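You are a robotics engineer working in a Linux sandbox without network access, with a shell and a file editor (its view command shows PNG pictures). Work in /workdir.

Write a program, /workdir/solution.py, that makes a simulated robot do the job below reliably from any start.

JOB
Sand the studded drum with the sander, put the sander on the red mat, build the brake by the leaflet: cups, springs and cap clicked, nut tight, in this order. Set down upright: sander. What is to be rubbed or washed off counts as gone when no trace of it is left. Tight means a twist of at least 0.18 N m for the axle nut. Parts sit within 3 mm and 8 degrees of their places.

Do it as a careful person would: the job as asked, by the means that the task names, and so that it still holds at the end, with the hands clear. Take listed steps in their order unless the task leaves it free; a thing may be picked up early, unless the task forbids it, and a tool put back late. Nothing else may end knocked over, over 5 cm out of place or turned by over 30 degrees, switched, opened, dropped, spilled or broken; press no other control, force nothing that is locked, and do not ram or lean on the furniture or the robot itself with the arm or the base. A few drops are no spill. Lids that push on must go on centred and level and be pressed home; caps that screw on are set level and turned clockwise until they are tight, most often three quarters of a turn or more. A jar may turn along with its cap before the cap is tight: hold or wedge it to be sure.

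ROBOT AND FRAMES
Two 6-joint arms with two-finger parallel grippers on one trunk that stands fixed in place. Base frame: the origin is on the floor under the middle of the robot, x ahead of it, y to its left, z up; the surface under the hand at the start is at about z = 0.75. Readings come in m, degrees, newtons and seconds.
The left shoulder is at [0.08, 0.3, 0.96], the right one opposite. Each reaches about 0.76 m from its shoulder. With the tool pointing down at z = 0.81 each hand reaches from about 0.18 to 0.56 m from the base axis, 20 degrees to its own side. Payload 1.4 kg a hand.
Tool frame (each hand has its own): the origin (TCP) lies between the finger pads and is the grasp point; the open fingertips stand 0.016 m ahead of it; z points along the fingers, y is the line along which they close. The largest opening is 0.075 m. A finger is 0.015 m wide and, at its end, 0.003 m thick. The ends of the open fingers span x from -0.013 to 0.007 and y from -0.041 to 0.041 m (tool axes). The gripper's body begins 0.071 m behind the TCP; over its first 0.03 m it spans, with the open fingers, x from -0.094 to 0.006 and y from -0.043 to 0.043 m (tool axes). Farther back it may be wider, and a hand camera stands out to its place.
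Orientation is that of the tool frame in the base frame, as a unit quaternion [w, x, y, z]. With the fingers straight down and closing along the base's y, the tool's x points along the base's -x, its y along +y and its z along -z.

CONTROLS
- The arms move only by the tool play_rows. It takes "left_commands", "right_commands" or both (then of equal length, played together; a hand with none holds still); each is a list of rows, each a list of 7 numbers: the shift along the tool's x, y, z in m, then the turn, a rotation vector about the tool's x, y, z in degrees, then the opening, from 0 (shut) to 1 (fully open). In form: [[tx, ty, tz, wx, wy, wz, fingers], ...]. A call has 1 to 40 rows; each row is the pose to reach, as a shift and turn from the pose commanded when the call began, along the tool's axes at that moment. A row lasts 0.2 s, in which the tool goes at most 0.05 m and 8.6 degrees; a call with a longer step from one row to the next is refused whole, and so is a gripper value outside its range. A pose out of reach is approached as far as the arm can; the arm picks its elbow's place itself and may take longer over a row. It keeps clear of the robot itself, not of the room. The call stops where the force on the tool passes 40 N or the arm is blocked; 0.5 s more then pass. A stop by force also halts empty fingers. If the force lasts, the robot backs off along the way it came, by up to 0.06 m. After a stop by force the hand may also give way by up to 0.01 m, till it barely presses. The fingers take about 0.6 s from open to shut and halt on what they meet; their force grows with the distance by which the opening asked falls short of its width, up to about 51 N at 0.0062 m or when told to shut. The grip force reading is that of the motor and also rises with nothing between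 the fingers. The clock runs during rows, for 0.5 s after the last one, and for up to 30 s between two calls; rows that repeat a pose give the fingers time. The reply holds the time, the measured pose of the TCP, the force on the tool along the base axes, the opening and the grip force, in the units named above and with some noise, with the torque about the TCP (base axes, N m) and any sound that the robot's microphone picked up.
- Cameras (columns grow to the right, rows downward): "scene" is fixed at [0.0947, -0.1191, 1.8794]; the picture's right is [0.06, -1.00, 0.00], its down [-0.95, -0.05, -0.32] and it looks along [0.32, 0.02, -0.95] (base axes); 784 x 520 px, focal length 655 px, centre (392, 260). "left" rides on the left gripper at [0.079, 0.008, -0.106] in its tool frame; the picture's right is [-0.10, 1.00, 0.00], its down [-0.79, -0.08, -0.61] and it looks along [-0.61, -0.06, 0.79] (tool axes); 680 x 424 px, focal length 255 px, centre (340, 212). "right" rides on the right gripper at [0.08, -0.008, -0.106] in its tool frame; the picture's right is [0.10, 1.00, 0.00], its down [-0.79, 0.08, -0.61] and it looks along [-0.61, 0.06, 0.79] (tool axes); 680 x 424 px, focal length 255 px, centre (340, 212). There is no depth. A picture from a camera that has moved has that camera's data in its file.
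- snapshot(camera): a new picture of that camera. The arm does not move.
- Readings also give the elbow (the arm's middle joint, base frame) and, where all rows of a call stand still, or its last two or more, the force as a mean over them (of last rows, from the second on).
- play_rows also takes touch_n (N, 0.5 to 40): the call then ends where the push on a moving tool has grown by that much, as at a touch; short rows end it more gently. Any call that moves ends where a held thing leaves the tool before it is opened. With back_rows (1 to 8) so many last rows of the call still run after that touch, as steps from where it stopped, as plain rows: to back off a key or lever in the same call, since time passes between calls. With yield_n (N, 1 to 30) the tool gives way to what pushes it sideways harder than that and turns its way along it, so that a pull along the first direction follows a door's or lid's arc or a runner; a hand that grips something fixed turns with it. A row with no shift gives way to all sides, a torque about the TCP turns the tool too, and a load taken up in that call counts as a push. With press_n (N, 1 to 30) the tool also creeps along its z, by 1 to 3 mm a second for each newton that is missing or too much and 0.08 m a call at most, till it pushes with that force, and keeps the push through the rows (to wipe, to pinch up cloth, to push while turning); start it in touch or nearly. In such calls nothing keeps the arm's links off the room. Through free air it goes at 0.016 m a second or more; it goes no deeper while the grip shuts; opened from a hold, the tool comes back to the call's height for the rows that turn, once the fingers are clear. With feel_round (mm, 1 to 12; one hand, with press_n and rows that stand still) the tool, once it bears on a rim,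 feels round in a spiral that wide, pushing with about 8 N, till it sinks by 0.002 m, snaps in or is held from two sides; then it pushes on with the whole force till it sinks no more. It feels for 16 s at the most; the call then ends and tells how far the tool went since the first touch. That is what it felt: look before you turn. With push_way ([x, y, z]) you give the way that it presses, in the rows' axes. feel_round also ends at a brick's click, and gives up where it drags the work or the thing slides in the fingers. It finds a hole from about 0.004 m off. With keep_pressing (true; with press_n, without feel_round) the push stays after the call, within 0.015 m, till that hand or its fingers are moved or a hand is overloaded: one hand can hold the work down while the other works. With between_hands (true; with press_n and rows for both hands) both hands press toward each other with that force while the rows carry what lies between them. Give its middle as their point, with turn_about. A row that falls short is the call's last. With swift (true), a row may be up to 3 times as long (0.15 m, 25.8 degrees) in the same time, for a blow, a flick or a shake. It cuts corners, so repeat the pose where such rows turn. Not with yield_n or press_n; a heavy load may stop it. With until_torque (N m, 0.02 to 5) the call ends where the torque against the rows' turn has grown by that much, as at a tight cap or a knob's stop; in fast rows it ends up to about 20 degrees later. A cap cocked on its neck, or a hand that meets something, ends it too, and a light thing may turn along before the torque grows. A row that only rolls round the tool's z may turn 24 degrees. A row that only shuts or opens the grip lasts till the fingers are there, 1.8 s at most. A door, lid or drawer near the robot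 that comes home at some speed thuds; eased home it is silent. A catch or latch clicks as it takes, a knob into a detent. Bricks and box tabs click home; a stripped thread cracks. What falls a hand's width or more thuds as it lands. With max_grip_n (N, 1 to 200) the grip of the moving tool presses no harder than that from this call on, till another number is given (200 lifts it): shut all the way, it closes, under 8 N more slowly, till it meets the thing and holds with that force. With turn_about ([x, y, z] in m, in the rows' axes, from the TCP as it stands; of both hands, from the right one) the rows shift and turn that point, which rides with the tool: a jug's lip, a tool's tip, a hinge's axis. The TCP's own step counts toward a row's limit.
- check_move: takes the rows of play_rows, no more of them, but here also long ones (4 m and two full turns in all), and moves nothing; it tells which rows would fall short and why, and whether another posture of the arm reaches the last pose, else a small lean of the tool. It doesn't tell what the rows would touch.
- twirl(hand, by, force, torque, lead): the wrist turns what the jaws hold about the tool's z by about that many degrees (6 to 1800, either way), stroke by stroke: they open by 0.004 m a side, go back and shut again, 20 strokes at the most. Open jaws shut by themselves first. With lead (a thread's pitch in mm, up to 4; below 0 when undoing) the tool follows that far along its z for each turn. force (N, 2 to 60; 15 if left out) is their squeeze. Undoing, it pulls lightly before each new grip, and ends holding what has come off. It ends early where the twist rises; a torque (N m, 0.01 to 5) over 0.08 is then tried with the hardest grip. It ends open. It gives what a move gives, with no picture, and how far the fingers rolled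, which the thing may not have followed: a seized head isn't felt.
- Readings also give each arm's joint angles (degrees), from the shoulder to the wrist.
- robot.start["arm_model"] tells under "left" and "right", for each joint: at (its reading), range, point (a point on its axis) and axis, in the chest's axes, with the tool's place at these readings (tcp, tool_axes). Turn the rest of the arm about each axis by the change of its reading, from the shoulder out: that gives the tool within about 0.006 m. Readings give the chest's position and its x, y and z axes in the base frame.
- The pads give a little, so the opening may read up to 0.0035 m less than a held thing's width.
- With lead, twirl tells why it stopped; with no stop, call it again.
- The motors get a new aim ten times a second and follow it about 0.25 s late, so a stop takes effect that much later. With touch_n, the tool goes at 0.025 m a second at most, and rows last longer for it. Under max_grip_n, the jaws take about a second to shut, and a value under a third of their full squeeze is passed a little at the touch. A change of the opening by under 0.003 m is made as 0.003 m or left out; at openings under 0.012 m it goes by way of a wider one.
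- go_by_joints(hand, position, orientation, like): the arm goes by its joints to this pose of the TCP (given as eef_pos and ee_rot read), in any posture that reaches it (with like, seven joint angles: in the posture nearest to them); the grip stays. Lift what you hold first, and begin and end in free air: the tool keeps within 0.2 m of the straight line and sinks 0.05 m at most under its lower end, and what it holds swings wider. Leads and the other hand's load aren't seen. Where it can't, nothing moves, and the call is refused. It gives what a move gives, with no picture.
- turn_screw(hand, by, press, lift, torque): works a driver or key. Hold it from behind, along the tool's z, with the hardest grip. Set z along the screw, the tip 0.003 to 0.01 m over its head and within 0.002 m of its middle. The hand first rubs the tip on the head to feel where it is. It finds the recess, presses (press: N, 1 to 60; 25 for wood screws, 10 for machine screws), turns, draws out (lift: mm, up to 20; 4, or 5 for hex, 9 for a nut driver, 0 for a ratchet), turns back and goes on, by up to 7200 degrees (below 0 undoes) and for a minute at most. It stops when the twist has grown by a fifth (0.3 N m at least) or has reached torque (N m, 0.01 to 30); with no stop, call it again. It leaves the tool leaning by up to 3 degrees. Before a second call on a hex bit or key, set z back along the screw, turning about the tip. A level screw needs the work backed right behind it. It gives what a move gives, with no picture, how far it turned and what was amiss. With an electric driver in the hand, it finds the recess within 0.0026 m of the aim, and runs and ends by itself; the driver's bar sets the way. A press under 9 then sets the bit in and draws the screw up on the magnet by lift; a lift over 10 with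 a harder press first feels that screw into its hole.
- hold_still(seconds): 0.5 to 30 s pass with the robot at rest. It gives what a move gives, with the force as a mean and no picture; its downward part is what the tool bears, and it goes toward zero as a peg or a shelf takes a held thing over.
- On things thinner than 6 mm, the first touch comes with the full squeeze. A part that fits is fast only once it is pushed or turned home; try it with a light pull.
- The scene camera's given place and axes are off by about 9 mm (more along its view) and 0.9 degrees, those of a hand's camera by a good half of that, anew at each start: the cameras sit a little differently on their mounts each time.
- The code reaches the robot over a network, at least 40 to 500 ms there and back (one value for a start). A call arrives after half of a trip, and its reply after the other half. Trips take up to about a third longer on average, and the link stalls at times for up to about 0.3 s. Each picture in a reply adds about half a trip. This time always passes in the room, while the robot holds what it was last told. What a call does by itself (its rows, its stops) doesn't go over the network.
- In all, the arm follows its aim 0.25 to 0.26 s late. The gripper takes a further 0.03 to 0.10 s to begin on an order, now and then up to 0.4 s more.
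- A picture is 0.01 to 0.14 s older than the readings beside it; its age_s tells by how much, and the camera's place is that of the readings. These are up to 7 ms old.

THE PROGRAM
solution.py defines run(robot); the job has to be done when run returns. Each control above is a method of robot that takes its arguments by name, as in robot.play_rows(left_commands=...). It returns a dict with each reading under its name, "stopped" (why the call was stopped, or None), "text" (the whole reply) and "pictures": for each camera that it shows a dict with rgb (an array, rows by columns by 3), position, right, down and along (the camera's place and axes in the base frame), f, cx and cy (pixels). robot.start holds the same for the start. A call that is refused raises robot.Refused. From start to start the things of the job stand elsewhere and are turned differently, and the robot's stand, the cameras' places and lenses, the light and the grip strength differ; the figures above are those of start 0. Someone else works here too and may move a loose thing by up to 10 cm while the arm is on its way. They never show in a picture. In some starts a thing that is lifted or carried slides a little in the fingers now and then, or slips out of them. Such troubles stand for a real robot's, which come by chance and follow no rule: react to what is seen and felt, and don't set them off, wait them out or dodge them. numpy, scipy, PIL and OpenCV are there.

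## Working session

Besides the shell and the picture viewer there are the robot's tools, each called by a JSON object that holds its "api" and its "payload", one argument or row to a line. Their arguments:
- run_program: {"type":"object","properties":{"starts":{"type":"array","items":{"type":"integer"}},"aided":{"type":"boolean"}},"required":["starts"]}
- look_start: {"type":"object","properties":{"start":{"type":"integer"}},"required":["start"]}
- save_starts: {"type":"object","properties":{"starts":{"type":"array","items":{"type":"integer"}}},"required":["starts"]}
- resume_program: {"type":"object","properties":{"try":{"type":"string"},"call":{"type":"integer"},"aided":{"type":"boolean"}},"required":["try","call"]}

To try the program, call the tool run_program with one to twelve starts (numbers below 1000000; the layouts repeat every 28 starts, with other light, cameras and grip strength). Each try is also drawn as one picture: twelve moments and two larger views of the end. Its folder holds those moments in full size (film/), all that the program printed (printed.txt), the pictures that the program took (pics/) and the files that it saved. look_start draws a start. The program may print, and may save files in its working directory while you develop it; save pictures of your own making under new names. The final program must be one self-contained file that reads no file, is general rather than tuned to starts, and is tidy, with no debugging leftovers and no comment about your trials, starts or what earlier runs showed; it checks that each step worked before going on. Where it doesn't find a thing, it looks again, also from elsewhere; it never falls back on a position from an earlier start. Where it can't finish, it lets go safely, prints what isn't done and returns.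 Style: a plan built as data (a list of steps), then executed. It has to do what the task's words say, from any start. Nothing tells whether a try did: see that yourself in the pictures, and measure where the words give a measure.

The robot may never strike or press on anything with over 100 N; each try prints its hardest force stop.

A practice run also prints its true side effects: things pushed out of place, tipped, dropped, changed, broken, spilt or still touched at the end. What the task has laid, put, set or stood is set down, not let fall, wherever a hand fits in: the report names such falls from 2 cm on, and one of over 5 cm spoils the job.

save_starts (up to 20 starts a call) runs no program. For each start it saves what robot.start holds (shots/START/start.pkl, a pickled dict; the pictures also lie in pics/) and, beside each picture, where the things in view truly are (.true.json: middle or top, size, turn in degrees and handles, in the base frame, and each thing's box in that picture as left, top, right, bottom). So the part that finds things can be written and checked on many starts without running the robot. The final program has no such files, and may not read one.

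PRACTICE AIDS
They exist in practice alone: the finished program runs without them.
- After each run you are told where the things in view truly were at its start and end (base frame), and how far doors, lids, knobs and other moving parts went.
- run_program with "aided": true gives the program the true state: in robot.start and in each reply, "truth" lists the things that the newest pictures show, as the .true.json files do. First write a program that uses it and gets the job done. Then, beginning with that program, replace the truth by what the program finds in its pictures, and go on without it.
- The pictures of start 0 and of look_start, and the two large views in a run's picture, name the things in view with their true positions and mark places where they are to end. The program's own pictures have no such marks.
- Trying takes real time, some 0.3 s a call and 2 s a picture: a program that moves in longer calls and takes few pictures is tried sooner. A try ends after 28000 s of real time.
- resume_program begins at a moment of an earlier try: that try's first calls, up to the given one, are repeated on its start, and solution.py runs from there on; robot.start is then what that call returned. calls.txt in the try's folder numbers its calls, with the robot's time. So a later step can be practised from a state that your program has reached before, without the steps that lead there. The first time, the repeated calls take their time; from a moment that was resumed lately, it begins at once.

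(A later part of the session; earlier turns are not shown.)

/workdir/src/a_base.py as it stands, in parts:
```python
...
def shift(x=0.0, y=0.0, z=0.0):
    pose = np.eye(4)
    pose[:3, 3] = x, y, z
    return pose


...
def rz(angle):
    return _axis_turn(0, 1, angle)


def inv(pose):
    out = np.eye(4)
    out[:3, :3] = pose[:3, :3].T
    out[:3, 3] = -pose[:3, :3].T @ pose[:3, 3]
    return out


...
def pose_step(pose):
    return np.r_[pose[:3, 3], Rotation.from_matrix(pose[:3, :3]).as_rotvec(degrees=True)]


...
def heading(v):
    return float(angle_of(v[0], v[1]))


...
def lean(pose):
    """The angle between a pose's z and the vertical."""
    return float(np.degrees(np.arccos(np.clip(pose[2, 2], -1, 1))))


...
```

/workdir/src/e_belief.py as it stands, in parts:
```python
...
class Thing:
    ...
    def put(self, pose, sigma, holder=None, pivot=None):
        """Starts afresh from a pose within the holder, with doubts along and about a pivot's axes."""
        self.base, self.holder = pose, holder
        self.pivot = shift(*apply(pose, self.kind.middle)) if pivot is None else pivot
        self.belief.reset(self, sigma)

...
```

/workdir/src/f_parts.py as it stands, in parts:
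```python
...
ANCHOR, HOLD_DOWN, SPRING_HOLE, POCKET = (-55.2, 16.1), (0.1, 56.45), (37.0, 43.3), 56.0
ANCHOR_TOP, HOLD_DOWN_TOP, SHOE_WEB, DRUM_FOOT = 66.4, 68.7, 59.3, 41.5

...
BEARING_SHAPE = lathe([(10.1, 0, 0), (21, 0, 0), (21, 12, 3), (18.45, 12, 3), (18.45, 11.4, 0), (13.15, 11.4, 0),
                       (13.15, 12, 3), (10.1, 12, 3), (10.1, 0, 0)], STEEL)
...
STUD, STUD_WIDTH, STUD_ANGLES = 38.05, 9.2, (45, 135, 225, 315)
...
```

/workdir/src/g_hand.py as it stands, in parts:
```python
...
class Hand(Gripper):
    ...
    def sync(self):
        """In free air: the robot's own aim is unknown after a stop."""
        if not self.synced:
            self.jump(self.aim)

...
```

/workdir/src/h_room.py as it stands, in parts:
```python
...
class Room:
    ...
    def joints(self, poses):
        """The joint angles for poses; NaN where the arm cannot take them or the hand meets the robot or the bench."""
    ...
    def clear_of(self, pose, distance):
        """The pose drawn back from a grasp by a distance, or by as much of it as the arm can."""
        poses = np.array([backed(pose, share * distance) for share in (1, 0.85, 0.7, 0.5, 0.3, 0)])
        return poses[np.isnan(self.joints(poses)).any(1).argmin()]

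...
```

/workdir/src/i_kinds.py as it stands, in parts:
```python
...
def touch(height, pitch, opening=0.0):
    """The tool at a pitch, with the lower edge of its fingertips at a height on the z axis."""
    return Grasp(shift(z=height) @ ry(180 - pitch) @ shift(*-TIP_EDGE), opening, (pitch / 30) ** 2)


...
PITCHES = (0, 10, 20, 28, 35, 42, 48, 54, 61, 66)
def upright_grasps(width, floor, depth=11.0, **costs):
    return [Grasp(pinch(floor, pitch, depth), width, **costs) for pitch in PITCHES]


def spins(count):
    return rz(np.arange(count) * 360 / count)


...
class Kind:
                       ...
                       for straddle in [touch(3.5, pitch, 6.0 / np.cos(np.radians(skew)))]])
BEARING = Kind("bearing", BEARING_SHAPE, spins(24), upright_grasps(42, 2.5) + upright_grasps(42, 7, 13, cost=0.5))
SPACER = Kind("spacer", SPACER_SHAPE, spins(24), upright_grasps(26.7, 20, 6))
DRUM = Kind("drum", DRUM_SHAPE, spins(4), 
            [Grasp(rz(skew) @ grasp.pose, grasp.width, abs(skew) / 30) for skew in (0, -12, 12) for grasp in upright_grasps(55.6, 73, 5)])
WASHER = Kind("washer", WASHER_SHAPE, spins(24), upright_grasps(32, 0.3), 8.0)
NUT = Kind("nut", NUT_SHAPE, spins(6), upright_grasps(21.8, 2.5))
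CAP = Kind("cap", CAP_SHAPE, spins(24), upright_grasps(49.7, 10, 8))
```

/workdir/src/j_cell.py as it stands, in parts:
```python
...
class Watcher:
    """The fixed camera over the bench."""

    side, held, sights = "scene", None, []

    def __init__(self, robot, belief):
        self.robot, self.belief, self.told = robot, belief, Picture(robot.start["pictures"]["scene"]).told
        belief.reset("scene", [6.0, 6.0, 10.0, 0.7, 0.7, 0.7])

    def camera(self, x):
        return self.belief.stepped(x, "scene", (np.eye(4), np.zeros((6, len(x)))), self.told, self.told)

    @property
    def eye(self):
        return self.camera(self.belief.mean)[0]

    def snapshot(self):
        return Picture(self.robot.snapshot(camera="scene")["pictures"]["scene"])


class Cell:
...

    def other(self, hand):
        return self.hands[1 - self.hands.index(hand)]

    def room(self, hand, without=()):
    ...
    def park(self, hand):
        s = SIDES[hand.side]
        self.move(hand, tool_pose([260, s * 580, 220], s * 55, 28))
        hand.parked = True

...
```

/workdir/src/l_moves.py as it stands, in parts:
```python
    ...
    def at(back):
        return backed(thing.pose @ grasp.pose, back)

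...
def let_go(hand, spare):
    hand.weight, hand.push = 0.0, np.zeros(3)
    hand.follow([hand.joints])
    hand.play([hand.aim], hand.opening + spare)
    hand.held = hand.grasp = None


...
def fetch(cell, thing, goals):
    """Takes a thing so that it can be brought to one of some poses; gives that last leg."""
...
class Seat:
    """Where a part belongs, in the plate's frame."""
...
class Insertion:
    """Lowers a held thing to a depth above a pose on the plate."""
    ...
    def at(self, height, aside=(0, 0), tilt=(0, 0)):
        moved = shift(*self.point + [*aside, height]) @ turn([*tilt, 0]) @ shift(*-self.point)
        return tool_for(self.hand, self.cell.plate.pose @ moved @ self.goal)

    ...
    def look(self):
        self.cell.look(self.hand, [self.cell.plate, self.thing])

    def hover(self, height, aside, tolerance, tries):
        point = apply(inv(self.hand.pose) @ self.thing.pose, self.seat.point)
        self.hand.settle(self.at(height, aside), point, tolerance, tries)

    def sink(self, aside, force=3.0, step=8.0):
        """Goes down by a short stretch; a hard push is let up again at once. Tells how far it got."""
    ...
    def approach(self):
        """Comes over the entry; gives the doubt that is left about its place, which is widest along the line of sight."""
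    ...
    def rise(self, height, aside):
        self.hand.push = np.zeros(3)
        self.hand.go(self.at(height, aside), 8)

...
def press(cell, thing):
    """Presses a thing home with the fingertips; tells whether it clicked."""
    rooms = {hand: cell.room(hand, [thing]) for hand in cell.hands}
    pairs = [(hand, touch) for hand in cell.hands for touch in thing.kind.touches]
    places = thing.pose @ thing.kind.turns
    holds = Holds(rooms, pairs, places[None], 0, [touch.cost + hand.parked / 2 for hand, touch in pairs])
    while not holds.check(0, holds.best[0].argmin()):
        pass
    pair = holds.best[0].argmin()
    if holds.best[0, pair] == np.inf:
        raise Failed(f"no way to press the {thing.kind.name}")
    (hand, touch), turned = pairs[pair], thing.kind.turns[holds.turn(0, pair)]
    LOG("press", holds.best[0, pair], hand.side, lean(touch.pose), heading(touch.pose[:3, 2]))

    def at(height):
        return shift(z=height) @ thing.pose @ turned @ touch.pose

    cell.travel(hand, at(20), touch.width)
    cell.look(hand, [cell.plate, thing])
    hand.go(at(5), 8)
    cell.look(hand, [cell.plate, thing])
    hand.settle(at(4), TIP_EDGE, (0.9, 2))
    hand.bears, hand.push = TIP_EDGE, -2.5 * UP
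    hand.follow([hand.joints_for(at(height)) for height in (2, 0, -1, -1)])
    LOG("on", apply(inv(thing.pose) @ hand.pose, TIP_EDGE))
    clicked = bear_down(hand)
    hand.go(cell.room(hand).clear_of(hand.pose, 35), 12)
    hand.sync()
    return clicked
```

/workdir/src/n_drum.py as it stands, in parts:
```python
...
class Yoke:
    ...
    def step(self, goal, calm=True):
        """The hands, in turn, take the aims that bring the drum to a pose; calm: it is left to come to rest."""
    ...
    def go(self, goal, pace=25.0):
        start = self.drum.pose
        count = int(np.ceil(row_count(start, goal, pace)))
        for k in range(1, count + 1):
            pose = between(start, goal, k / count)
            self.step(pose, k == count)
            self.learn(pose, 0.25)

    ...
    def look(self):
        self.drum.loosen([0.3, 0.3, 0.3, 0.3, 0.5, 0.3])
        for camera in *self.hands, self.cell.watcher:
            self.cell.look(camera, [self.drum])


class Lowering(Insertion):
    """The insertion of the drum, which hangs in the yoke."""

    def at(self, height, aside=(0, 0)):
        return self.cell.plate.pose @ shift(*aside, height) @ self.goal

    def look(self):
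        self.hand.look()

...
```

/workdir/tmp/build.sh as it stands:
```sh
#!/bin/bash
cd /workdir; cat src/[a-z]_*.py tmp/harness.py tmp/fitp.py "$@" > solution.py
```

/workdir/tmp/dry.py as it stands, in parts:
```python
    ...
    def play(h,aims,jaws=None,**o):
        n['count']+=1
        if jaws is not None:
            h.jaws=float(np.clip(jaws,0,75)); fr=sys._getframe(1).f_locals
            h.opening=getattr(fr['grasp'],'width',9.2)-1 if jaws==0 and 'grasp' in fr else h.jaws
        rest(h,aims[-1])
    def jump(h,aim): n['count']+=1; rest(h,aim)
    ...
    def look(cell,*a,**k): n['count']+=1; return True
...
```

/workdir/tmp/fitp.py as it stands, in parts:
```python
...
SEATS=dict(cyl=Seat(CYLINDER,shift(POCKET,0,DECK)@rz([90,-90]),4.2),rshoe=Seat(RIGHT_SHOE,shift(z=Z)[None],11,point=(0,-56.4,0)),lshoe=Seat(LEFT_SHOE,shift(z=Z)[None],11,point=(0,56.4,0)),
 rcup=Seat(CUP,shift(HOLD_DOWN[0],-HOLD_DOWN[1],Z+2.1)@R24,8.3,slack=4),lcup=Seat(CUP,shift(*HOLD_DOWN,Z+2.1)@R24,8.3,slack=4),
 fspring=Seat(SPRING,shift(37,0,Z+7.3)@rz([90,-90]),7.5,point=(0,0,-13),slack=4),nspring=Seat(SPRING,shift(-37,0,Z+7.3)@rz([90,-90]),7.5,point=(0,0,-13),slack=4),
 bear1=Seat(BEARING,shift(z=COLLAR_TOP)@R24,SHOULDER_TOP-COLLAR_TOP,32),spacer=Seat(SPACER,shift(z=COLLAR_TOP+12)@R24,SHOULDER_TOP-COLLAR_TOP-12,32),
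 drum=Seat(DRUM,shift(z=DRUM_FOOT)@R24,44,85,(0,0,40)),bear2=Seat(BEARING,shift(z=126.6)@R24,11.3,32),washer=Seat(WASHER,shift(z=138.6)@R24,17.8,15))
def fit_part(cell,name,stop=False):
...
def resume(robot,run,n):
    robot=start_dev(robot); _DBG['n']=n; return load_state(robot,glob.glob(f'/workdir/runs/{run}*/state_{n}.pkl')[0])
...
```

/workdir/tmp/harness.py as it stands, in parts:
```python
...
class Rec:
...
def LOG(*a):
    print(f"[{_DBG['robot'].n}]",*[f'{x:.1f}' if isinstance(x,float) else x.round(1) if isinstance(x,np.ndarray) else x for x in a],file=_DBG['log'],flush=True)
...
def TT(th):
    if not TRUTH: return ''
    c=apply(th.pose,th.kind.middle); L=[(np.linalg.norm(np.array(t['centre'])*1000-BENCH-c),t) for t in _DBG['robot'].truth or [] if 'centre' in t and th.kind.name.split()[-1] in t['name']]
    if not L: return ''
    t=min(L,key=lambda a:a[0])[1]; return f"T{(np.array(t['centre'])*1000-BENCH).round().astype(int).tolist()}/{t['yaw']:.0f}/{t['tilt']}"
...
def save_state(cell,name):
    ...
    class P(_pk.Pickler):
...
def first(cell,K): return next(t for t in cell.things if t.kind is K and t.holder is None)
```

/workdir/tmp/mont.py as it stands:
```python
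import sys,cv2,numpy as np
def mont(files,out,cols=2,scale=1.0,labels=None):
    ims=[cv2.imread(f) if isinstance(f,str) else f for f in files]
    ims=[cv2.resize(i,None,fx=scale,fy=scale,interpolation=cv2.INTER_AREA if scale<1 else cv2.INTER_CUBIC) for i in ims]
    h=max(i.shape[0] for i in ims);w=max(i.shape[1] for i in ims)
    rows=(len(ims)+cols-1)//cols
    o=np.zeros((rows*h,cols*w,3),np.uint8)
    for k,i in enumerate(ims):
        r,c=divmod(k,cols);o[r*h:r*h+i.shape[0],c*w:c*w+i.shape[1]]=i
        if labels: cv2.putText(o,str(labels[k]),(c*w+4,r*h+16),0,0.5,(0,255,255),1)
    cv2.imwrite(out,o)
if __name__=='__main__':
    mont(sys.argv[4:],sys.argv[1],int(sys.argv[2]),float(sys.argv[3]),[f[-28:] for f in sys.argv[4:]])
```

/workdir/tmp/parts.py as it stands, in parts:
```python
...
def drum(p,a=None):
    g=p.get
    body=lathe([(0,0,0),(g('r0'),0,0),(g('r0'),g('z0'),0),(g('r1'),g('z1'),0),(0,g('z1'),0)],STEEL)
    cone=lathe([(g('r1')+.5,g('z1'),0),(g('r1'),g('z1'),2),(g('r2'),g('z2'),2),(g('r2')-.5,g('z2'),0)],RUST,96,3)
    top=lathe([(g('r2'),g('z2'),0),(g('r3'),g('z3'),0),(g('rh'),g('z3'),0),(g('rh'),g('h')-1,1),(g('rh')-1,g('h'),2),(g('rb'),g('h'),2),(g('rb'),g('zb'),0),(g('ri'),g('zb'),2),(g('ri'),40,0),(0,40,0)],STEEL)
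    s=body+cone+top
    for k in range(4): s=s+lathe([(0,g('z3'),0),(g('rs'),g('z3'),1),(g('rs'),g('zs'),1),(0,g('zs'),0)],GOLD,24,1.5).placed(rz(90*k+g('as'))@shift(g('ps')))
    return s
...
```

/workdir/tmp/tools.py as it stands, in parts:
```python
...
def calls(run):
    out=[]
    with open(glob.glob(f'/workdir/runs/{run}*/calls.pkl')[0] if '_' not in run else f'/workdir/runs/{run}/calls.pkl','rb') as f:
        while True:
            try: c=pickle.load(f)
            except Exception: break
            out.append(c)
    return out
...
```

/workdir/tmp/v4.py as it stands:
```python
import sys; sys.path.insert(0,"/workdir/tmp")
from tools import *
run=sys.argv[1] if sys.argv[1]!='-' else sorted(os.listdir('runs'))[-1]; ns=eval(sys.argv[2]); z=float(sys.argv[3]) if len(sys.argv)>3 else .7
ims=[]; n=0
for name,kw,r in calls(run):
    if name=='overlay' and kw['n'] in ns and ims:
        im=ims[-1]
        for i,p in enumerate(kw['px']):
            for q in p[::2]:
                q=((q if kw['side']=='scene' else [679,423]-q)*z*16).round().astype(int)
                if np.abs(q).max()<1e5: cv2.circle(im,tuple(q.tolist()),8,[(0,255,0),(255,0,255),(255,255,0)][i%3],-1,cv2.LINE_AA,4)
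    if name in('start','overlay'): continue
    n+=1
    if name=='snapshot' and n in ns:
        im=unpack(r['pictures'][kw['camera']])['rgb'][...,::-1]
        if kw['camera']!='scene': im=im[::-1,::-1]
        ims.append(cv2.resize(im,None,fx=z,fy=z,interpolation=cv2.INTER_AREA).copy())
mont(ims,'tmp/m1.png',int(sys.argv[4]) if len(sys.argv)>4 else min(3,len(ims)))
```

```bash
cd /workdir; cat tmp/e; cat tmp/dry.py; cat tmp/lg.sh tmp/lg2.sh; tail -25 runs/047_start24/log.txt | cut -c1-220
```

```text
#!/bin/bash
cd /workdir; export OMP_NUM_THREADS=1; (echo "import sys; sys.path.insert(0,'/workdir/tmp')"; echo "from ed import *"; cat) | python -
"""dry run: python tmp/dry.py [start]  (runs solution.py with ideal arms, no pictures)"""
import sys,os,pickle,numpy as np,time
from types import SimpleNamespace as NS
sys.path.insert(0,'/workdir/tmp')
def load(path='/workdir/solution.py'):
    import types; M=types.ModuleType('sol'); sys.modules['sol']=M; G=M.__dict__; exec(compile(open(path).read(),path,'exec'),G)
    n=G['_DBG']; G['TRUTH']=False; n['count']=0
    G['LOG']=lambda *a: print(f"[{n['count']}]",*[f'{x:.1f}' if isinstance(x,float) else x.round(1) if isinstance(x,np.ndarray) else x for x in a],flush=True)
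    G['save_state']=lambda *a: None
    def rest(h,aim):
        q=aim-h.ahead-h.bias; q0=getattr(h,'_q',None); q=h.joints.copy() if q0 is None else q0
        for _ in range(30): q=aim-h.ahead-h.bias+h.burden(q)/G['STIFFNESS']
        h.joints=q; h.terms=h.error_terms(q,h.slack); h.aim=aim; h.reply={'heard':'snap','clock':0,'stopped':None}
    def play(h,aims,jaws=None,**o):
        n['count']+=1
        if jaws is not None:
            h.jaws=float(np.clip(jaws,0,75)); fr=sys._getframe(1).f_locals
            h.opening=getattr(fr['grasp'],'width',9.2)-1 if jaws==0 and 'grasp' in fr else h.jaws
        rest(h,aims[-1])
    def jump(h,aim): n['count']+=1; rest(h,aim)
    G['Hand'].play=play; G['Hand'].read=lambda h,r,way=(): G['Gripper'].read(h,r,way) if 'left_opening' in r else None; G['Hand'].sync=lambda h: None; G['Hand'].jump=jump; G['Hand'].snapshot=G['Watcher'].snapshot=lambda h: None
    def look(cell,*a,**k): n['count']+=1; return True
    G['Cell'].look=look
    G['start_dev']=lambda r: r
    return G
if __name__=='__main__':
    G=load(); s=int(sys.argv[1]) if len(sys.argv)>1 else 24
    G['run'](NS(hold_still=lambda **k: {},start=pickle.load(open(f'/workdir/shots/{s}/start.pkl','rb'))))
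#!/bin/bash
# lg.sh [run] [n lines]: log without looks
cd /workdir; R=${1:--}; [ "$R" = "-" ] && R=$(ls runs | tail -1); grep -v -E '   T |\] look .* $' runs/$R*/log.txt | cut -c1-${3:-170} | tail -${2:-60}
#!/bin/bash
cd /workdir; R=${1:--}; [ "$R" = "-" ] && R=$(ls runs | tail -1); grep -v '   T ' runs/$R*/log.txt | sed 's/\.0,/,/g; s/\.0\]/]/g; s/  */ /g; s/\[ /[/g; s/\. / /g; s/, /,/g' | cut -c1-${3:-170} | tail -${2:-60}
[180] y [-0.3  0.3 40.3  0.  -0.  50. ] [-0.9  0.1 42.3 -0.1  0.1 50. ] (10.6, [-1, 0, -7], 89) (10.4, [-2, -1, -7], 85) T[545, 70, 91]/50/0
[181] look l drum:0.55/200 f0.67 s1.6 
[181]    T ('studde', [545, 70, 91], 50.0, 0)
[182] look r drum:0.59/153 f0.64 s1.7 
[182]    T ('studde', [545, 70, 91], 50.0, 0)
[182] rel [-0.6  0.6  0.1] [-0.4  1.1  0.1] [26.4 25.5 77.2] [-26.8 -26.6  79. ]
[185] y [-0.5  0.1 39.4  0.  -0.  50. ] [-0.6 -0.7 42.2 -0.2  0.2 50.4] (10.6, [0, 1, -7], 89) (10.4, [-2, 0, -7], 85) T[545, 70, 91]/50/0
[186] look l drum:0.56/201 f0.67 s1.4 
[186]    T ('studde', [545, 70, 91], 50.0, 0)
[187] look r drum:0.60/155 f0.63 s1.4 
[187]    T ('studde', [545, 70, 91], 50.0, 0)
[187] rel [-0.5  0.7  0.2] [-0.3  1.1  0.3] [26.5 25.7 77.2] [-26.8 -26.6  79.1]
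[190] y [-0.3 -0.2 39.4  0.  -0.  50. ] [-1.  -0.4 42.3  0.1  0.2 50.4] (10.6, [0, 0, -6], 89) (10.4, [-1, 0, -5], 85) T[545, 70, 91]/50/0
[191] look l drum:0.55/202 f0.68 s1.4 
[191]    T ('studde', [545, 70, 91], 50.0, 0)
[192] look r drum:0.60/154 f0.64 s1.5 
[192]    T ('studde', [545, 70, 91], 50.0, 0)
[192] rel [-0.4  0.7  0.3] [-0.4  1.3  0.3] [26.3 25.3 77.4] [-26.7 -26.5  79. ]
[193] look l drum:0.55/204 f0.68 s1.4 
[193]    T ('studde', [545, 70, 91], 50.0, 0)
[194] look r drum:0.60/153 f0.62 s1.4 
[194]    T ('studde', [545, 70, 91], 50.0, 0)
[195] look s drum:0.76/65 f0.76 s1.1 
[195]    T ('studde', [545, 70, 91], 50.0, 0)
[195] saved down 698
```

```bash
cd /workdir; tmp/e <<'EOF'
sub('src/n_drum.py','''            self.cell.look(camera, [self.drum])

''','''            self.cell.look(camera, [self.drum])

    def bear(self, weights):
        """Takes up the drum's weight, or gives it over to what is under the drum."""
        pose = self.drum.pose
        for weight in weights:
            for hand in self.hands:
                hand.weight, hand.push = weight, np.zeros(3)
            self.step(pose, False)

''')
sub('src/i_kinds.py','''BEARING = Kind("bearing", BEARING_SHAPE, spins(24), upright_grasps(42, 2.5) + upright_grasps(42, 7, 13, cost=0.5))
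''','''BEARING = Kind("bearing", BEARING_SHAPE, spins(24), upright_grasps(42, 2.5) + upright_grasps(42, 6.5, 13, cost=0.5, above=5.0),
               touches=[touch(12, pitch, 29) for pitch in PITCHES])
''')
sub('src/i_kinds.py','upright_grasps(32, 0.3), 8.0)','upright_grasps(32, -1.0, 13, above=1.5), 8.0)')
sub('src/i_kinds.py','upright_grasps(49.7, 10, 8))','upright_grasps(49.7, 10, 8), touches=[touch(30, pitch) for pitch in PITCHES[1:]])')
EOF
cat >> src/n_drum.py <<'EOF'


def leave_drum(cell, drum, pose, holder, sigma):
    """Both hands let go of the studs and draw back."""
    for hand in cell.hands:
        hand.weight, hand.push = 0.0, np.zeros(3)
        hand.jump(hand.joints.copy())
    for hand in cell.hands:
        hand.play([hand.aim], STUD_WIDTH + 10)
    drum.put(pose, sigma, holder)
    for hand in cell.hands:
        hand.stays = False
        hand.go(cell.room(hand).clear_of(hand.pose, 45), 12)
    for hand in cell.hands:
        cell.look(hand, [drum])
        cell.park(hand)
EOF
cat > tmp/run13.py <<'EOF'
def fit2(cell,name,clicks=False):
    seat=SEATS[name]; K=seat.kind; P=cell.plate; th=min((t for t in cell.things if t.kind is K and t.holder is not P),key=lambda t:(t.holder is None,t.pose[0,3]))
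    leg=fetch(cell,th,P.pose@seat.poses); h=leg.hand; goal=inv(P.pose)@leg.target; above=leg.grasp.above
    LOG('grasp',pose_step(leg.grasp.pose),lean(h.pose),h.force); save_state(cell,K.name+' held')
    Insertion(cell,th,seat,goal,above).run()
    let_go(h,8); th.put(goal,[1,1,3,1,1,1],P)
    h.go(cell.room(h).clear_of(h.pose,40),12); h.sync(); cell.look(h,[P,th]); LOG('end',pose_step(inv(P.pose@goal)@th.pose),TT(th))
    save_state(cell,K.name)
    return th,h,goal
def run(robot):
    cell=resume(robot,'047',698)
    try:
        y=cell.yoke; D=y.drum; P=cell.plate
        y.bear((7,3,0))
        rel=inv(P.pose)@D.pose
        leave_drum(cell,D,shift(z=DRUM_FOOT)@rz(heading(rel[:3,0])),P,[.3,.3,1.5,.2,.2,2]); cell.yoke=None
        LOG(pose_step(inv(P.pose)@D.pose),TT(D)); save_state(cell,'drum')
        th,h,goal=fit2(cell,'bear2')
        press(cell,th); cell.look(h,[P,th]); LOG('end',pose_step(inv(P.pose@goal)@th.pose),TT(th)); save_state(cell,'bear2')
        fit2(cell,'washer')
    except Exception: LOG(_tb.format_exc()[-400:])
EOF
tmp/build.sh tmp/run13.py; python tmp/dry.py 24 | cut -c1-200 | tail -40
```

```text
[2] y [-1.2 -0.5 42.1 -0.1  0.3 50.5] [-1.2  3.7 40.2  5.2 -1.3 51.7] (7.0, [0, 0, -6], 89) (7.0, [-1, 0, -5], 84) 
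[4] y [-1.2 -0.5 42.1 -0.1  0.3 50.5] [-1.5  3.8 40.1  5.3 -1.3 51.6] (3.0, [0, 0, -6], 89) (3.0, [-1, 0, -5], 84) 
[6] y [-1.2 -0.5 42.1 -0.1  0.3 50.5] [-1.8  3.9 40.   5.5 -1.3 51.4] (0.0, [0, 0, -6], 89) (0.0, [-1, 0, -5], 84) 
[16] [ 0.   0.  41.5 -0.  -0.  51.3] 
[16] ^^^^^^^^^^^^^
  File "/workdir/solution.py", line 2112, in fit2
    leg=fetch(cell,th,P.pose@seat.poses); h=leg.hand; goal=inv(P.pose)@leg.target; above=leg.grasp.above
  File "/workdir/solution.py", line 1497, in fetch
    leg = route(cell, thing, goals)
  File "/workdir/solution.py", line 1407, in route
    raise Failed(f"no way to bring the {kind.name}")
sol.Failed: no way to bring the bearing
```

```bash
cd /workdir; sed -i 's/upright_grasps(42, 6.5, 13, cost=0.5, above=5.0)/upright_grasps(42, 7, 13, cost=0.5, above=6.0)/' src/i_kinds.py; tmp/build.sh tmp/run13.py; python tmp/dry.py 24 | cut -c1-200 | tail -40 | grep -v sink
```

```text
[2] y [-1.2 -0.5 42.1 -0.1  0.3 50.5] [-1.2  3.7 40.2  5.2 -1.3 51.7] (7.0, [0, 0, -6], 89) (7.0, [-1, 0, -5], 84) 
[4] y [-1.2 -0.5 42.1 -0.1  0.3 50.5] [-1.5  3.8 40.1  5.3 -1.3 51.6] (3.0, [0, 0, -6], 89) (3.0, [-1, 0, -5], 84) 
[6] y [-1.2 -0.5 42.1 -0.1  0.3 50.5] [-1.8  3.9 40.   5.5 -1.3 51.4] (0.0, [0, 0, -6], 89) (0.0, [-1, 0, -5], 84) 
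[16] [ 0.   0.  41.5 -0.  -0.  51.3] 
[16] route bearing 1.5 82 l13@[406 184   0]:0.4 l13@[544  70 126]:1.0
[22] took bearing left off [-0.  -0.1 -0.   0.   0.  -0. ] opening 41 [-0.5  0.4 -5.7]
[24] route bearing 1.0 6 l0@[406 184  35]:0.0 l0@[544  70 126]:1.0
[24] grasp [ -6.1  -0.   24.    0.  152.    0. ] 152.0 [-0.5  0.4 -5.7]
[33] end [0. 0. 0. 0. 0. 0.] 
[33] press 1.3 left 152.0 0.0
[38] on [ 0.  0. 11.]
[39] bear 14  [-0.5  0.4 -5.7] [0. 0. 0. 0. 0. 0.] [ 0.4  6.1  3.4  2.   0.6 -0.5]
[42] end [0. 0. 0. 0. 0. 0.] 
[42] ^^^^^^^^^^^^^^
  File "/workdir/solution.py", line 2112, in fit2
    leg=fetch(cell,th,P.pose@seat.poses); h=leg.hand; goal=inv(P.pose)@leg.target; above=leg.grasp.above
  File "/workdir/solution.py", line 1497, in fetch
    leg = route(cell, thing, goals)
  File "/workdir/solution.py", line 1407, in route
    raise Failed(f"no way to bring the {kind.name}")
sol.Failed: no way to bring the washer
```

```bash
cd /workdir; sed -i 's/upright_grasps(32, -1.0, 13, above=1.5)/upright_grasps(32, -1.5, 13, above=3.5)/' src/i_kinds.py; tmp/build.sh tmp/run13.py; python tmp/dry.py 24 | cut -c1-200 | tail -8 | grep -v sink
```

```text
[50] route washer 1.1 6 l0@[365  35  47]:0.0 l0@[544  70 138]:1.1
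[50] grasp [ -6.1   0.   15.5  -0.  152.    0. ] 152.0 [-0.5  0.4 -5.7]
[64] end [0. 0. 0. 0. 0. 0.] 
```

{"api": "resume_program", "payload": {
  "try": "runs/047_start24",
  "call": 698,
  "aided": true
}}

```text
start 24: the program ran to its end; ended at 863 s after 16 calls; force stops 0; side effects: none; picture: runs/048_start24/film.png
truly, at the start (base frame, m): sander middle [0.343, -0.138, 0.768], turned -103.0 degrees; studded drum middle [0.55, -0.166, 0.798], turned 51.0 degrees; red mat top [0.36, -0.27, 0.755], turned -90.0 degrees; wheel cylinder middle [0.366, 0.378, 0.763], turned 72.0 degrees; relined shoe middle [0.484, 0.415, 0.764], turned 77.0 degrees; wheel bearing middle [0.345, 0.108, 0.756], turned -36.0 degrees; relined shoe middle [0.422, 0.275, 0.764], turned -97.0 degrees; wheel bearing middle [0.406, 0.184, 0.756], turned 49.0 degrees; spacer tube middle [0.425, 0.061, 0.772], turned -174.0 degrees; axle washer middle [0.365, 0.035, 0.763], turned -90.0 degrees; hold-down cup middle [0.533, 0.488, 0.756], turned -8.0 degrees; hold-down cup middle [0.375, 0.44, 0.756], turned -128.0 degrees; return spring middle [0.653, 0.217, 0.754], turned -140.0 degrees; return spring middle [0.625, 0.376, 0.754], turned -17.0 degrees; axle nut middle [0.384, -0.025, 0.756], turned -144.0 degrees; dust cap middle [0.639, 0.47, 0.765], turned 4.0 degrees
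truly, at the end (base frame, m): sander middle [0.343, -0.138, 0.768], turned -103.0 degrees; studded drum middle [0.545, 0.07, 0.841], turned 50.0 degrees; red mat top [0.36, -0.27, 0.755], turned -90.0 degrees; wheel bearing middle [0.407, 0.184, 0.756], turned 50.0 degrees; spacer tube middle [0.545, 0.07, 0.855], turned 167.0 degrees; axle washer middle [0.365, 0.035, 0.763], turned -90.0 degrees; axle nut middle [0.384, -0.025, 0.756], turned -144.0 degrees; dust cap middle [0.639, 0.47, 0.765], turned 4.0 degrees; cork-lined disc middle [0.455, -0.59, 0.819], turned 0.0 degrees; cork-lined disc middle [0.455, -0.56, 0.819], turned 0.0 degrees; cork-lined disc middle [0.455, -0.62, 0.819], turned 0.0 degrees; cork-lined disc middle [0.455, -0.53, 0.819], turned 0.0 degrees; steel disc middle [0.455, -0.65, 0.818], turned 90.0 degrees; cork-lined disc middle [0.455, -0.5, 0.819], turned 0.0 degrees; steel disc middle [0.455, -0.68, 0.818], turned 90.0 degrees; steel disc middle [0.455, -0.71, 0.818], turned 90.0 degrees
```

```bash
cd /workdir; tmp/lg2.sh - 60 200; tail -8 runs/048_start24/calls.txt | cut -c1-200
```

```text
[2] y [-1.2 -0.5 42.1 -0.1 0.3 50.5] [-1.3 -1.2 42.6 -0.4 0.5 50.8] (7,[1,1,-4],89) (7,[-3,-1,-8],85) T[545,70,91]/50/0
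[4] y [-1.2 -0.5 42.1 -0.1 0.3 50.5] [-1.6 -0.7 42.4 0.1 0.4 50.7] (3,[1,0,-3],89) (3,[-1,1,-3],85) T[545,70,91]/50/0
[6] y [-1.2 -0.5 42.1 -0.1 0.3 50.5] [-1.4 -1.1 42.8 -0.2 0.4 50.9] (0,[-1,0,-1],89) (0,[0,1,-2],85) T[545,70,91]/50/0
[13] look l drum:0.62/346 f0.46 s2.5 
[15] look r drum:0.55/321 f0.68 s3.4 
[16] [-0.3 -0.2 42.9 -0 0 50.2] T[545,70,91]/50/0
[16] saved drum 714
[16] 
 ~~~~^^^^^^^^^^^^^^
 File "solution.py",line 2112,in fit2
 leg=fetch(cell,th,P.pose@seat.poses); h=leg.hand; goal=inv(P.pose)@leg.target; above=leg.grasp.above
 File "solution.py",line 1497,in fetch
 leg = route(cell,thing,goals)
 File "solution.py",line 1407,in route
 raise Failed(f"no way to bring the {kind.name}")
<run_path>.Failed: no way to bring the bearing

707 844.2 s play_rows
708 845.2 s play_rows
709 846.9 s play_rows
710 848.3 s play_rows
711 848.4 s snapshot
712 855.0 s play_rows
713 855.0 s snapshot
714 862.8 s play_rows
```

```bash
cd /workdir; sed -i 's/66.4, 68.7, 59.3, 41.5/66.4, 68.7, 59.3, 42.7/' src/f_parts.py; sed -i 's/shift(z=126.6)@R24,11.3,32/shift(z=127)@R24,11.5,32/; s/shift(z=138.6)@R24,17.8,15/shift(z=139)@R24,17.4,15/' tmp/fitp.py
sed -i 's/upright_grasps(42, 7, 13, cost=0.5, above=6.0)/upright_grasps(42, 7, 13, cost=0.5, above=7.0)/' src/i_kinds.py
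tmp/e <<'EOF'
cut('tmp/run13.py',"    cell=resume(robot,'047',698)","        th,h,goal=fit2","""    cell=resume(robot,'048',714)
    try:
        P=cell.plate
""")
EOF
tail -12 tmp/run13.py; tmp/build.sh tmp/run13.py; python tmp/dry.py 24 | cut -c1-200 | tail -28 | grep -v sink
```

```text
    let_go(h,8); th.put(goal,[1,1,3,1,1,1],P)
    h.go(cell.room(h).clear_of(h.pose,40),12); h.sync(); cell.look(h,[P,th]); LOG('end',pose_step(inv(P.pose@goal)@th.pose),TT(th))
    save_state(cell,K.name)
    return th,h,goal
def run(robot):
    cell=resume(robot,'048',714)
    try:
        P=cell.plate
        th,h,goal=fit2(cell,'bear2')
        press(cell,th); cell.look(h,[P,th]); LOG('end',pose_step(inv(P.pose@goal)@th.pose),TT(th)); save_state(cell,'bear2')
        fit2(cell,'washer')
    except Exception: LOG(_tb.format_exc()[-400:])
[0] route bearing 1.4 80 l13@[406 184   0]:0.4 l13@[544  70 127]:1.0
[6] took bearing left off [ 0.  -0.1 -0.   0.   0.  -0. ] opening 41 [ 0.6  0.7 -1.1]
[8] route bearing 1.0 6 l0@[406 184  35]:0.0 l0@[544  70 127]:1.0
[8] grasp [ -6.1   0.   24.    0.  152.    0. ] 152.0 [ 0.6  0.7 -1.1]
[17] end [ 0.  0. -0.  0.  0.  0.] 
[17] press 1.4 left 152.0 0.0
[22] on [ 0.  0. 11.]
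[23] bear 14  [ 0.6  0.7 -1.1] [0. 0. 0. 0. 0. 0.] [ 0.5  6.1  3.4  2.   0.6 -0.5]
[26] end [ 0.  0. -0.  0.  0.  0.] 
[26] route washer 1.1 51 l3@[365  35  12]:-0.0 l3@[544  70 139]:1.1
[32] took washer left off [ 0.  -0.1 -0.   0.   0.  -0. ] opening 31 [ 0.6  0.7 -1.1]
[34] route washer 1.1 6 l0@[365  35  47]:0.0 l0@[544  70 139]:1.1
[34] grasp [ -6.1   0.   15.5  -0.  152.    0. ] 152.0 [ 0.6  0.7 -1.1]
[47] end [0. 0. 0. 0. 0. 0.] 
```

{"api": "resume_program", "payload": {
  "try": "runs/048_start24",
  "call": 714,
  "aided": true
}}

```text
start 24: the program ran to its end; ended at 912 s after 39 calls; force stops 0; side effects: none; picture: runs/049_start24/film.png
truly, at the start (base frame, m): sander middle [0.343, -0.138, 0.768], turned -103.0 degrees; studded drum middle [0.55, -0.166, 0.798], turned 51.0 degrees; red mat top [0.36, -0.27, 0.755], turned -90.0 degrees; wheel cylinder middle [0.366, 0.378, 0.763], turned 72.0 degrees; relined shoe middle [0.484, 0.415, 0.764], turned 77.0 degrees; wheel bearing middle [0.345, 0.108, 0.756], turned -36.0 degrees; relined shoe middle [0.422, 0.275, 0.764], turned -97.0 degrees; wheel bearing middle [0.406, 0.184, 0.756], turned 49.0 degrees; spacer tube middle [0.425, 0.061, 0.772], turned -174.0 degrees; axle washer middle [0.365, 0.035, 0.763], turned -90.0 degrees; hold-down cup middle [0.533, 0.488, 0.756], turned -8.0 degrees; hold-down cup middle [0.375, 0.44, 0.756], turned -128.0 degrees; return spring middle [0.653, 0.217, 0.754], turned -140.0 degrees; return spring middle [0.625, 0.376, 0.754], turned -17.0 degrees; axle nut middle [0.384, -0.025, 0.756], turned -144.0 degrees; dust cap middle [0.639, 0.47, 0.765], turned 4.0 degrees
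truly, at the end (base frame, m): sander middle [0.343, -0.138, 0.768], turned -103.0 degrees; studded drum middle [0.545, 0.07, 0.841], turned 50.0 degrees; red mat top [0.36, -0.27, 0.755], turned -90.0 degrees; wheel bearing middle [0.545, 0.07, 0.883], turned 31.0 degrees; axle washer middle [0.365, 0.035, 0.763], turned -90.0 degrees; axle nut middle [0.384, -0.025, 0.756], turned -144.0 degrees; cork-lined disc middle [0.455, -0.59, 0.819], turned 0.0 degrees; cork-lined disc middle [0.455, -0.56, 0.819], turned 0.0 degrees; cork-lined disc middle [0.455, -0.62, 0.819], turned 0.0 degrees; cork-lined disc middle [0.455, -0.53, 0.819], turned 0.0 degrees; steel disc middle [0.455, -0.65, 0.818], turned 90.0 degrees; cork-lined disc middle [0.455, -0.5, 0.819], turned 0.0 degrees; steel disc middle [0.455, -0.68, 0.818], turned 90.0 degrees; steel disc middle [0.455, -0.71, 0.818], turned 90.0 degrees; steel disc middle [0.455, -0.74, 0.818], turned -90.0 degrees; brake leaflet middle [0.834, 0.068, 0.883], turned -96.0 degrees
```

```bash
cd /workdir; tmp/lg2.sh - 60 200; python tmp/ov.py - | tail -2
```

```text
[0] route bearing 1.4 80 l13@[406 184 0]:0.4 l13@[544 70 127]:1.0
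[2] look l bearing:0.80/204 f0.74 s0.7 
[4] look l bearing:0.79/204 f0.75 s1.1 
[9] took bearing left off [-1.3 -1.3 -0 0 -0 0.2] opening 40.7 [0.7 -1.2 -1.3]
[11] look l bearing:0.80/192 f0.79 s0.9 
[11] route bearing 1.2 6 l0@[407 187 34]:0.0 l0@[544 70 127]:1.2
[11] grasp [-8.1 -0.1 23.7 0 152.7 0.2] 151.9 [-2.2 0 -1.5]
[11] saved bearing held 725
[13] look l plate:0.60/36 bearing:0.77/191 f0.82 s0.9 
[17] look l plate:0.56/34 bearing:0.76/173 f0.81 s2.1 
[20] sink [0 0.] 3.0 [-0.2 -0.5 8.4] [-0 -0.3 0 ] [1.4 0.3 5.1] T[545,70,143]/31/1 
[24] look l plate:0.44/43 bearing:0.75/175 f0.82 s2.9 
[24] end [-1 -0.3 7.3 0.2 0.4 -0 ] T[545,70,143]/31/1
[24] saved bearing 738
[24] press 0.8 left 152.0 0.0
[26] look l plate:0.50/42 bearing:0.77/171 f0.82 s3.0 
[28] look l plate:0.33/37 bearing:0.77/161 f0.82 s2.8 BAD
[29] on [-0.9 0.7 13.6]
[30] bear 14 [1.3 -1.3 5.3] [-0.1 -0.1 1.1 -1 -0.1 0.2] [-0.1 5.3 3.7 1.1 0.2 0.3]
[31] bear 20 [1.8 -0.7 2 ] [0.4 0.3 0.4 -0.4 0.5 -0.1] [0.5 7.4 3.7 3.1 1.3 -0.7]
[32] bear 25 [-0.1 -0.6 1.4] [-0.1 -0.4 1.7 -1.6 -0.1 0.1] [-0.1 7.4 4.7 4 0.6 0.2]
[33] bear 30 [-3.5 1.6 0.1] [0.3 0.5 1.1 -1.5 0.7 -0.3] [0.6 11 5.7 4.8 1.7 -0.8]
[34] bear 35 [3.6 -1.6 -0.1] [-0 0.5 -0.2 0.6 0.1 -0 ] [-0 11 6.7 5.7 1 0 ]
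[35] bear 39 stopped in row 7 (left hand): the arm was blocked (hand on something outside); the command [-1.4 1.1 3 ] [0.3 0.2 1.4 -0.3 0.6 -0 ] [0.7 12.4 8.7 5.5 1.2 0 ]
[39] look l plate:0.44/42 bearing:0.36/170 f0.82 s1.8 BAD
[39] end [-1.2 -0.2 7.9 0.2 0.7 -0 ] T[545,70,133]/31/0
[39] saved bear2 753
[39] ,'washer')
 ~~~~^^^^^^^^^^^^^^^
 File "solution.py",line 2112,in fit2
 leg=fetch(cell,th,P.pose@seat.poses); h=leg.hand; goal=inv(P.pose)@leg.target; above=leg.grasp.above
 File "solution.py",line 1497,in fetch
 leg = route(cell,thing,goals)
 File "solution.py",line 1407,in route
 raise Failed(f"no way to bring the {kind.name}")
<run_path>.Failed: no way to bring the washer
```

```bash
cd /workdir; tmp/e <<'EOF'
sub('src/l_moves.py','''        self.cell.look(self.hand, [self.cell.plate, self.thing])''','''        self.cell.look(self.hand, [*self.cell.marks, self.thing])''')
sub('src/l_moves.py','''    cell.look(hand, [cell.plate, thing])
    hand.go(at(5), 8)
    cell.look(hand, [cell.plate, thing])''','''    cell.look(hand, [*cell.marks, thing])
    hand.go(at(5), 8)
    cell.look(hand, [*cell.marks, thing])''')
sub('src/j_cell.py','''    def other(self, hand):''','''    @property
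    def marks(self):
        """What shows where the brake is."""
        return [thing for thing in self.things if thing.kind is DRUM and thing.holder is self.plate] or [self.plate]

    def other(self, hand):''')
cut('tmp/run13.py',"    cell=resume(robot,'048',714)","    except Exc","""    cell=resume(robot,'049',753)
    try:
        P=cell.plate; h=cell.hands[0]; B=max((t for t in cell.things if t.kind is BEARING),key=lambda t:t.pose[2,3])
        B.put(shift(z=127),[.2,.2,2,.3,.3,1],P); cell.look(h,[*cell.marks,B]); LOG(pose_step(inv(P.pose)@B.pose))
        fit2(cell,'washer')
        N=first(cell,NUT); seat=Seat(NUT,shift(z=142)@spins(24),14,15)
        leg=fetch(cell,N,P.pose@seat.poses); h=leg.hand; goal=inv(P.pose)@leg.target; save_state(cell,'nut held')
        I=Insertion(cell,N,seat,goal); I.approach(); I.rise(19,(0,0)); I.look(); I.hover(17.5,(0,0),(.6,2.5),5); save_state(cell,'nut over')
        for f in (3,3,3,6): I.sink((0,0),f)
        I.look(); LOG(I.off); save_state(cell,'nut on')
""")
sub('tmp/run13.py','cell.look(h,[P,th]); LOG','cell.look(h,[*cell.marks,th]); LOG')
EOF
tmp/build.sh tmp/run13.py; python tmp/dry.py 24 | cut -c1-200 | tail -28 | grep -v sink
```

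```text
[1] [ -0.   0. 127.   0.   0.   0.]
[1] route washer 1.1 50 l3@[365  35  12]:-0.0 l3@[544  70 139]:1.1
[7] took washer left off [ 0.  -0.1 -0.   0.   0.  -0. ] opening 31 [-3.5  2.  -1.9]
[9] route washer 1.1 6 l0@[365  35  47]:0.0 l0@[544  70 139]:1.1
[9] grasp [ -6.1   0.   15.5  -0.  152.   -0. ] 152.0 [-3.5  2.  -1.9]
[22] end [0. 0. 0. 0. 0. 0.] 
[22] route nut 0.9 35 r5@[384 -25   0]:-0.1 r5@[544  70 142]:0.9
[29] took nut right off [-0.  0. -0. -0. -0.  0.] opening 20.8 [ 1.1 -0.8  0.4]
[31] route nut 1.0 4 r0@[384 -25  35]:0.0 r0@[544  70 142]:1.0
[40] [-0. -0. -2.]
```

{"api": "resume_program", "payload": {
  "try": "runs/049_start24",
  "call": 753,
  "aided": true
}}

```text
start 24: the program ran to its end; ended at 911 s after 1 calls; force stops 0; side effects: none; picture: runs/050_start24/film.png
truly, at the start (base frame, m): sander middle [0.343, -0.138, 0.768], turned -103.0 degrees; studded drum middle [0.55, -0.166, 0.798], turned 51.0 degrees; red mat top [0.36, -0.27, 0.755], turned -90.0 degrees; wheel cylinder middle [0.366, 0.378, 0.763], turned 72.0 degrees; relined shoe middle [0.484, 0.415, 0.764], turned 77.0 degrees; wheel bearing middle [0.345, 0.108, 0.756], turned -36.0 degrees; relined shoe middle [0.422, 0.275, 0.764], turned -97.0 degrees; wheel bearing middle [0.406, 0.184, 0.756], turned 49.0 degrees; spacer tube middle [0.425, 0.061, 0.772], turned -174.0 degrees; axle washer middle [0.365, 0.035, 0.763], turned -90.0 degrees; hold-down cup middle [0.533, 0.488, 0.756], turned -8.0 degrees; hold-down cup middle [0.375, 0.44, 0.756], turned -128.0 degrees; return spring middle [0.653, 0.217, 0.754], turned -140.0 degrees; return spring middle [0.625, 0.376, 0.754], turned -17.0 degrees; axle nut middle [0.384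, -0.025, 0.756], turned -144.0 degrees; dust cap middle [0.639, 0.47, 0.765], turned 4.0 degrees
truly, at the end (base frame, m): sander middle [0.343, -0.138, 0.768], turned -103.0 degrees; studded drum middle [0.545, 0.07, 0.841], turned 50.0 degrees; red mat top [0.36, -0.27, 0.755], turned -90.0 degrees; wheel bearing middle [0.545, 0.07, 0.888], turned 31.0 degrees; axle washer middle [0.365, 0.035, 0.763], turned -90.0 degrees; axle nut middle [0.384, -0.025, 0.756], turned -144.0 degrees; cork-lined disc middle [0.455, -0.59, 0.819], turned 0.0 degrees; cork-lined disc middle [0.455, -0.56, 0.819], turned 0.0 degrees; cork-lined disc middle [0.455, -0.62, 0.819], turned 0.0 degrees; cork-lined disc middle [0.455, -0.53, 0.819], turned 0.0 degrees; steel disc middle [0.455, -0.65, 0.818], turned 90.0 degrees; cork-lined disc middle [0.455, -0.5, 0.819], turned 0.0 degrees; steel disc middle [0.455, -0.68, 0.818], turned 90.0 degrees; steel disc middle [0.455, -0.71, 0.818], turned 90.0 degrees; steel disc middle [0.455, -0.74, 0.818], turned -90.0 degrees; brake leaflet middle [0.834, 0.068, 0.883], turned -96.0 degrees
```

```bash
cd /workdir; tmp/lg2.sh - 60 200
```

```text
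[1] look l drum:0.60/320 bearing:0.64/164 f0.82 s6.4 
[1] [-0.2 0 129.4 -0.2 -0.3 -0 ]
[1] ,'washer')
 ~~~~^^^^^^^^^^^^^^^
 File "solution.py",line 2117,in fit2
 leg=fetch(cell,th,P.pose@seat.poses); h=leg.hand; goal=inv(P.pose)@leg.target; above=leg.grasp.above
 File "solution.py",line 1502,in fetch
 leg = route(cell,thing,goals)
 File "solution.py",line 1412,in route
 raise Failed(f"no way to bring the {kind.name}")
<run_path>.Failed: no way to bring the washer
```

```bash
cd /workdir; sed -n 1,40p tmp/tools.py; tmp/e <<'EOF'
from tools import *
C=calls('049')
for i,(n,kw,r) in enumerate([c for c in C if c[0]!='overlay']):
    if 26<=i<=38 and isinstance(r,dict): print(i,n,np.round(np.array(r['left_eef_pos'])*1000,1),r['left_ft_force'],r['left_opening'],r.get('stopped'),r['clock'])
EOF
```

```text
import sys,json,glob,pickle,os,time
import numpy as np,cv2
sys.path.insert(0,'/workdir/tmp')
from mont import mont
np.set_printoptions(precision=2,suppress=True,linewidth=200)
G={}
for f in sorted(glob.glob('/workdir/src/[a-z]_*.py')): exec(compile(open(f).read(),f,'exec'),globals())
def load(f):
    c=json.load(open(f.replace('.png','.json'))); c['rgb']=cv2.imread(f)[...,::-1]; p=Picture(c); p.file=f; return p
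def overlay(pic,items,zoom=3,crop=None,flip=True,margin=20,col=None,vis=True):
    """items: list of (shape,pose in camera)"""
    faces=[apply(p,s.faces) for s,p in items]
    px=[]
    for k,(s,p) in enumerate(items):
        i=s.edges(inv(p)[:3,3]); P=apply(p,s.points[i]); P=P[P[:,2]>10]
        if vis: P=P[~hidden(P,np.concatenate(faces),2.5)]
        px.append(pic.project(P))
    if crop is None:
        a=px[0] if len(px[0]) else np.array([[340,212.]]); crop=[*(np.maximum(a.min(0)-margin,0)).astype(int),*np.minimum(a.max(0)+margin,pic.size).astype(int)]
    x0,y0,x1,y1=crop
    if x1<=x0+2 or y1<=y0+2: x0,y0,x1,y1=0,0,*pic.size
    im=cv2.resize(pic.rgb[y0:y1,x0:x1,::-1],None,fx=zoom,fy=zoom,interpolation=cv2.INTER_CUBIC)
    cols=[(0,255,0),(255,0,255),(255,255,0),(0,200,255),(255,100,0)]
    for k,a in enumerate(px):
        for q in a: cv2.circle(im,tuple((((q-[x0,y0]+0.5)*zoom-0.5)*16).round().astype(int).tolist()),10 if zoom<5 else 16,cols[k%5],-1,cv2.LINE_AA,4)
    return np.ascontiguousarray(im[::-1,::-1]) if flip else im
def finger_blind(pic,side):
    g=cv2.GaussianBlur(pic.rgb,(0,0),1).astype(int)
    m=np.zeros(g.shape[:2],np.uint8)
    for poly in ([[270,175],[282,200],[280,424],[100,424],[110,310]],[[412,165],[398,190],[400,424],[580,424],[580,300]]):
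        poly=np.array(poly)
        if side=='right': poly[:,0]=679-poly[:,0]
        cv2.fillPoly(m,[poly],1)
    m[310:]=1
    pic.blind=m
def read_pose(r,side):
    q=r[side+'_ee_rot']; T=np.eye(4); T[:3,:3]=Rotation.from_quat([*q[1:],q[0]]).as_matrix(); T[:3,3]=np.array(r[side+'_eef_pos'])*1000-BENCH; return T
def snaps(run,tag=None):
    L=pickle.load(open(f'runs/{run}/log.pkl','rb')); out=[]; last=L[0]['r']
    for l in L:Traceback (most recent call last):
  File "<stdin>", line 6, in <module>
KeyError: 'left_eef_pos'
```

```bash
cd /workdir; python tmp/v4.py 049 24,28,39 1 2 | tail -1
```

```text
(no output)
```

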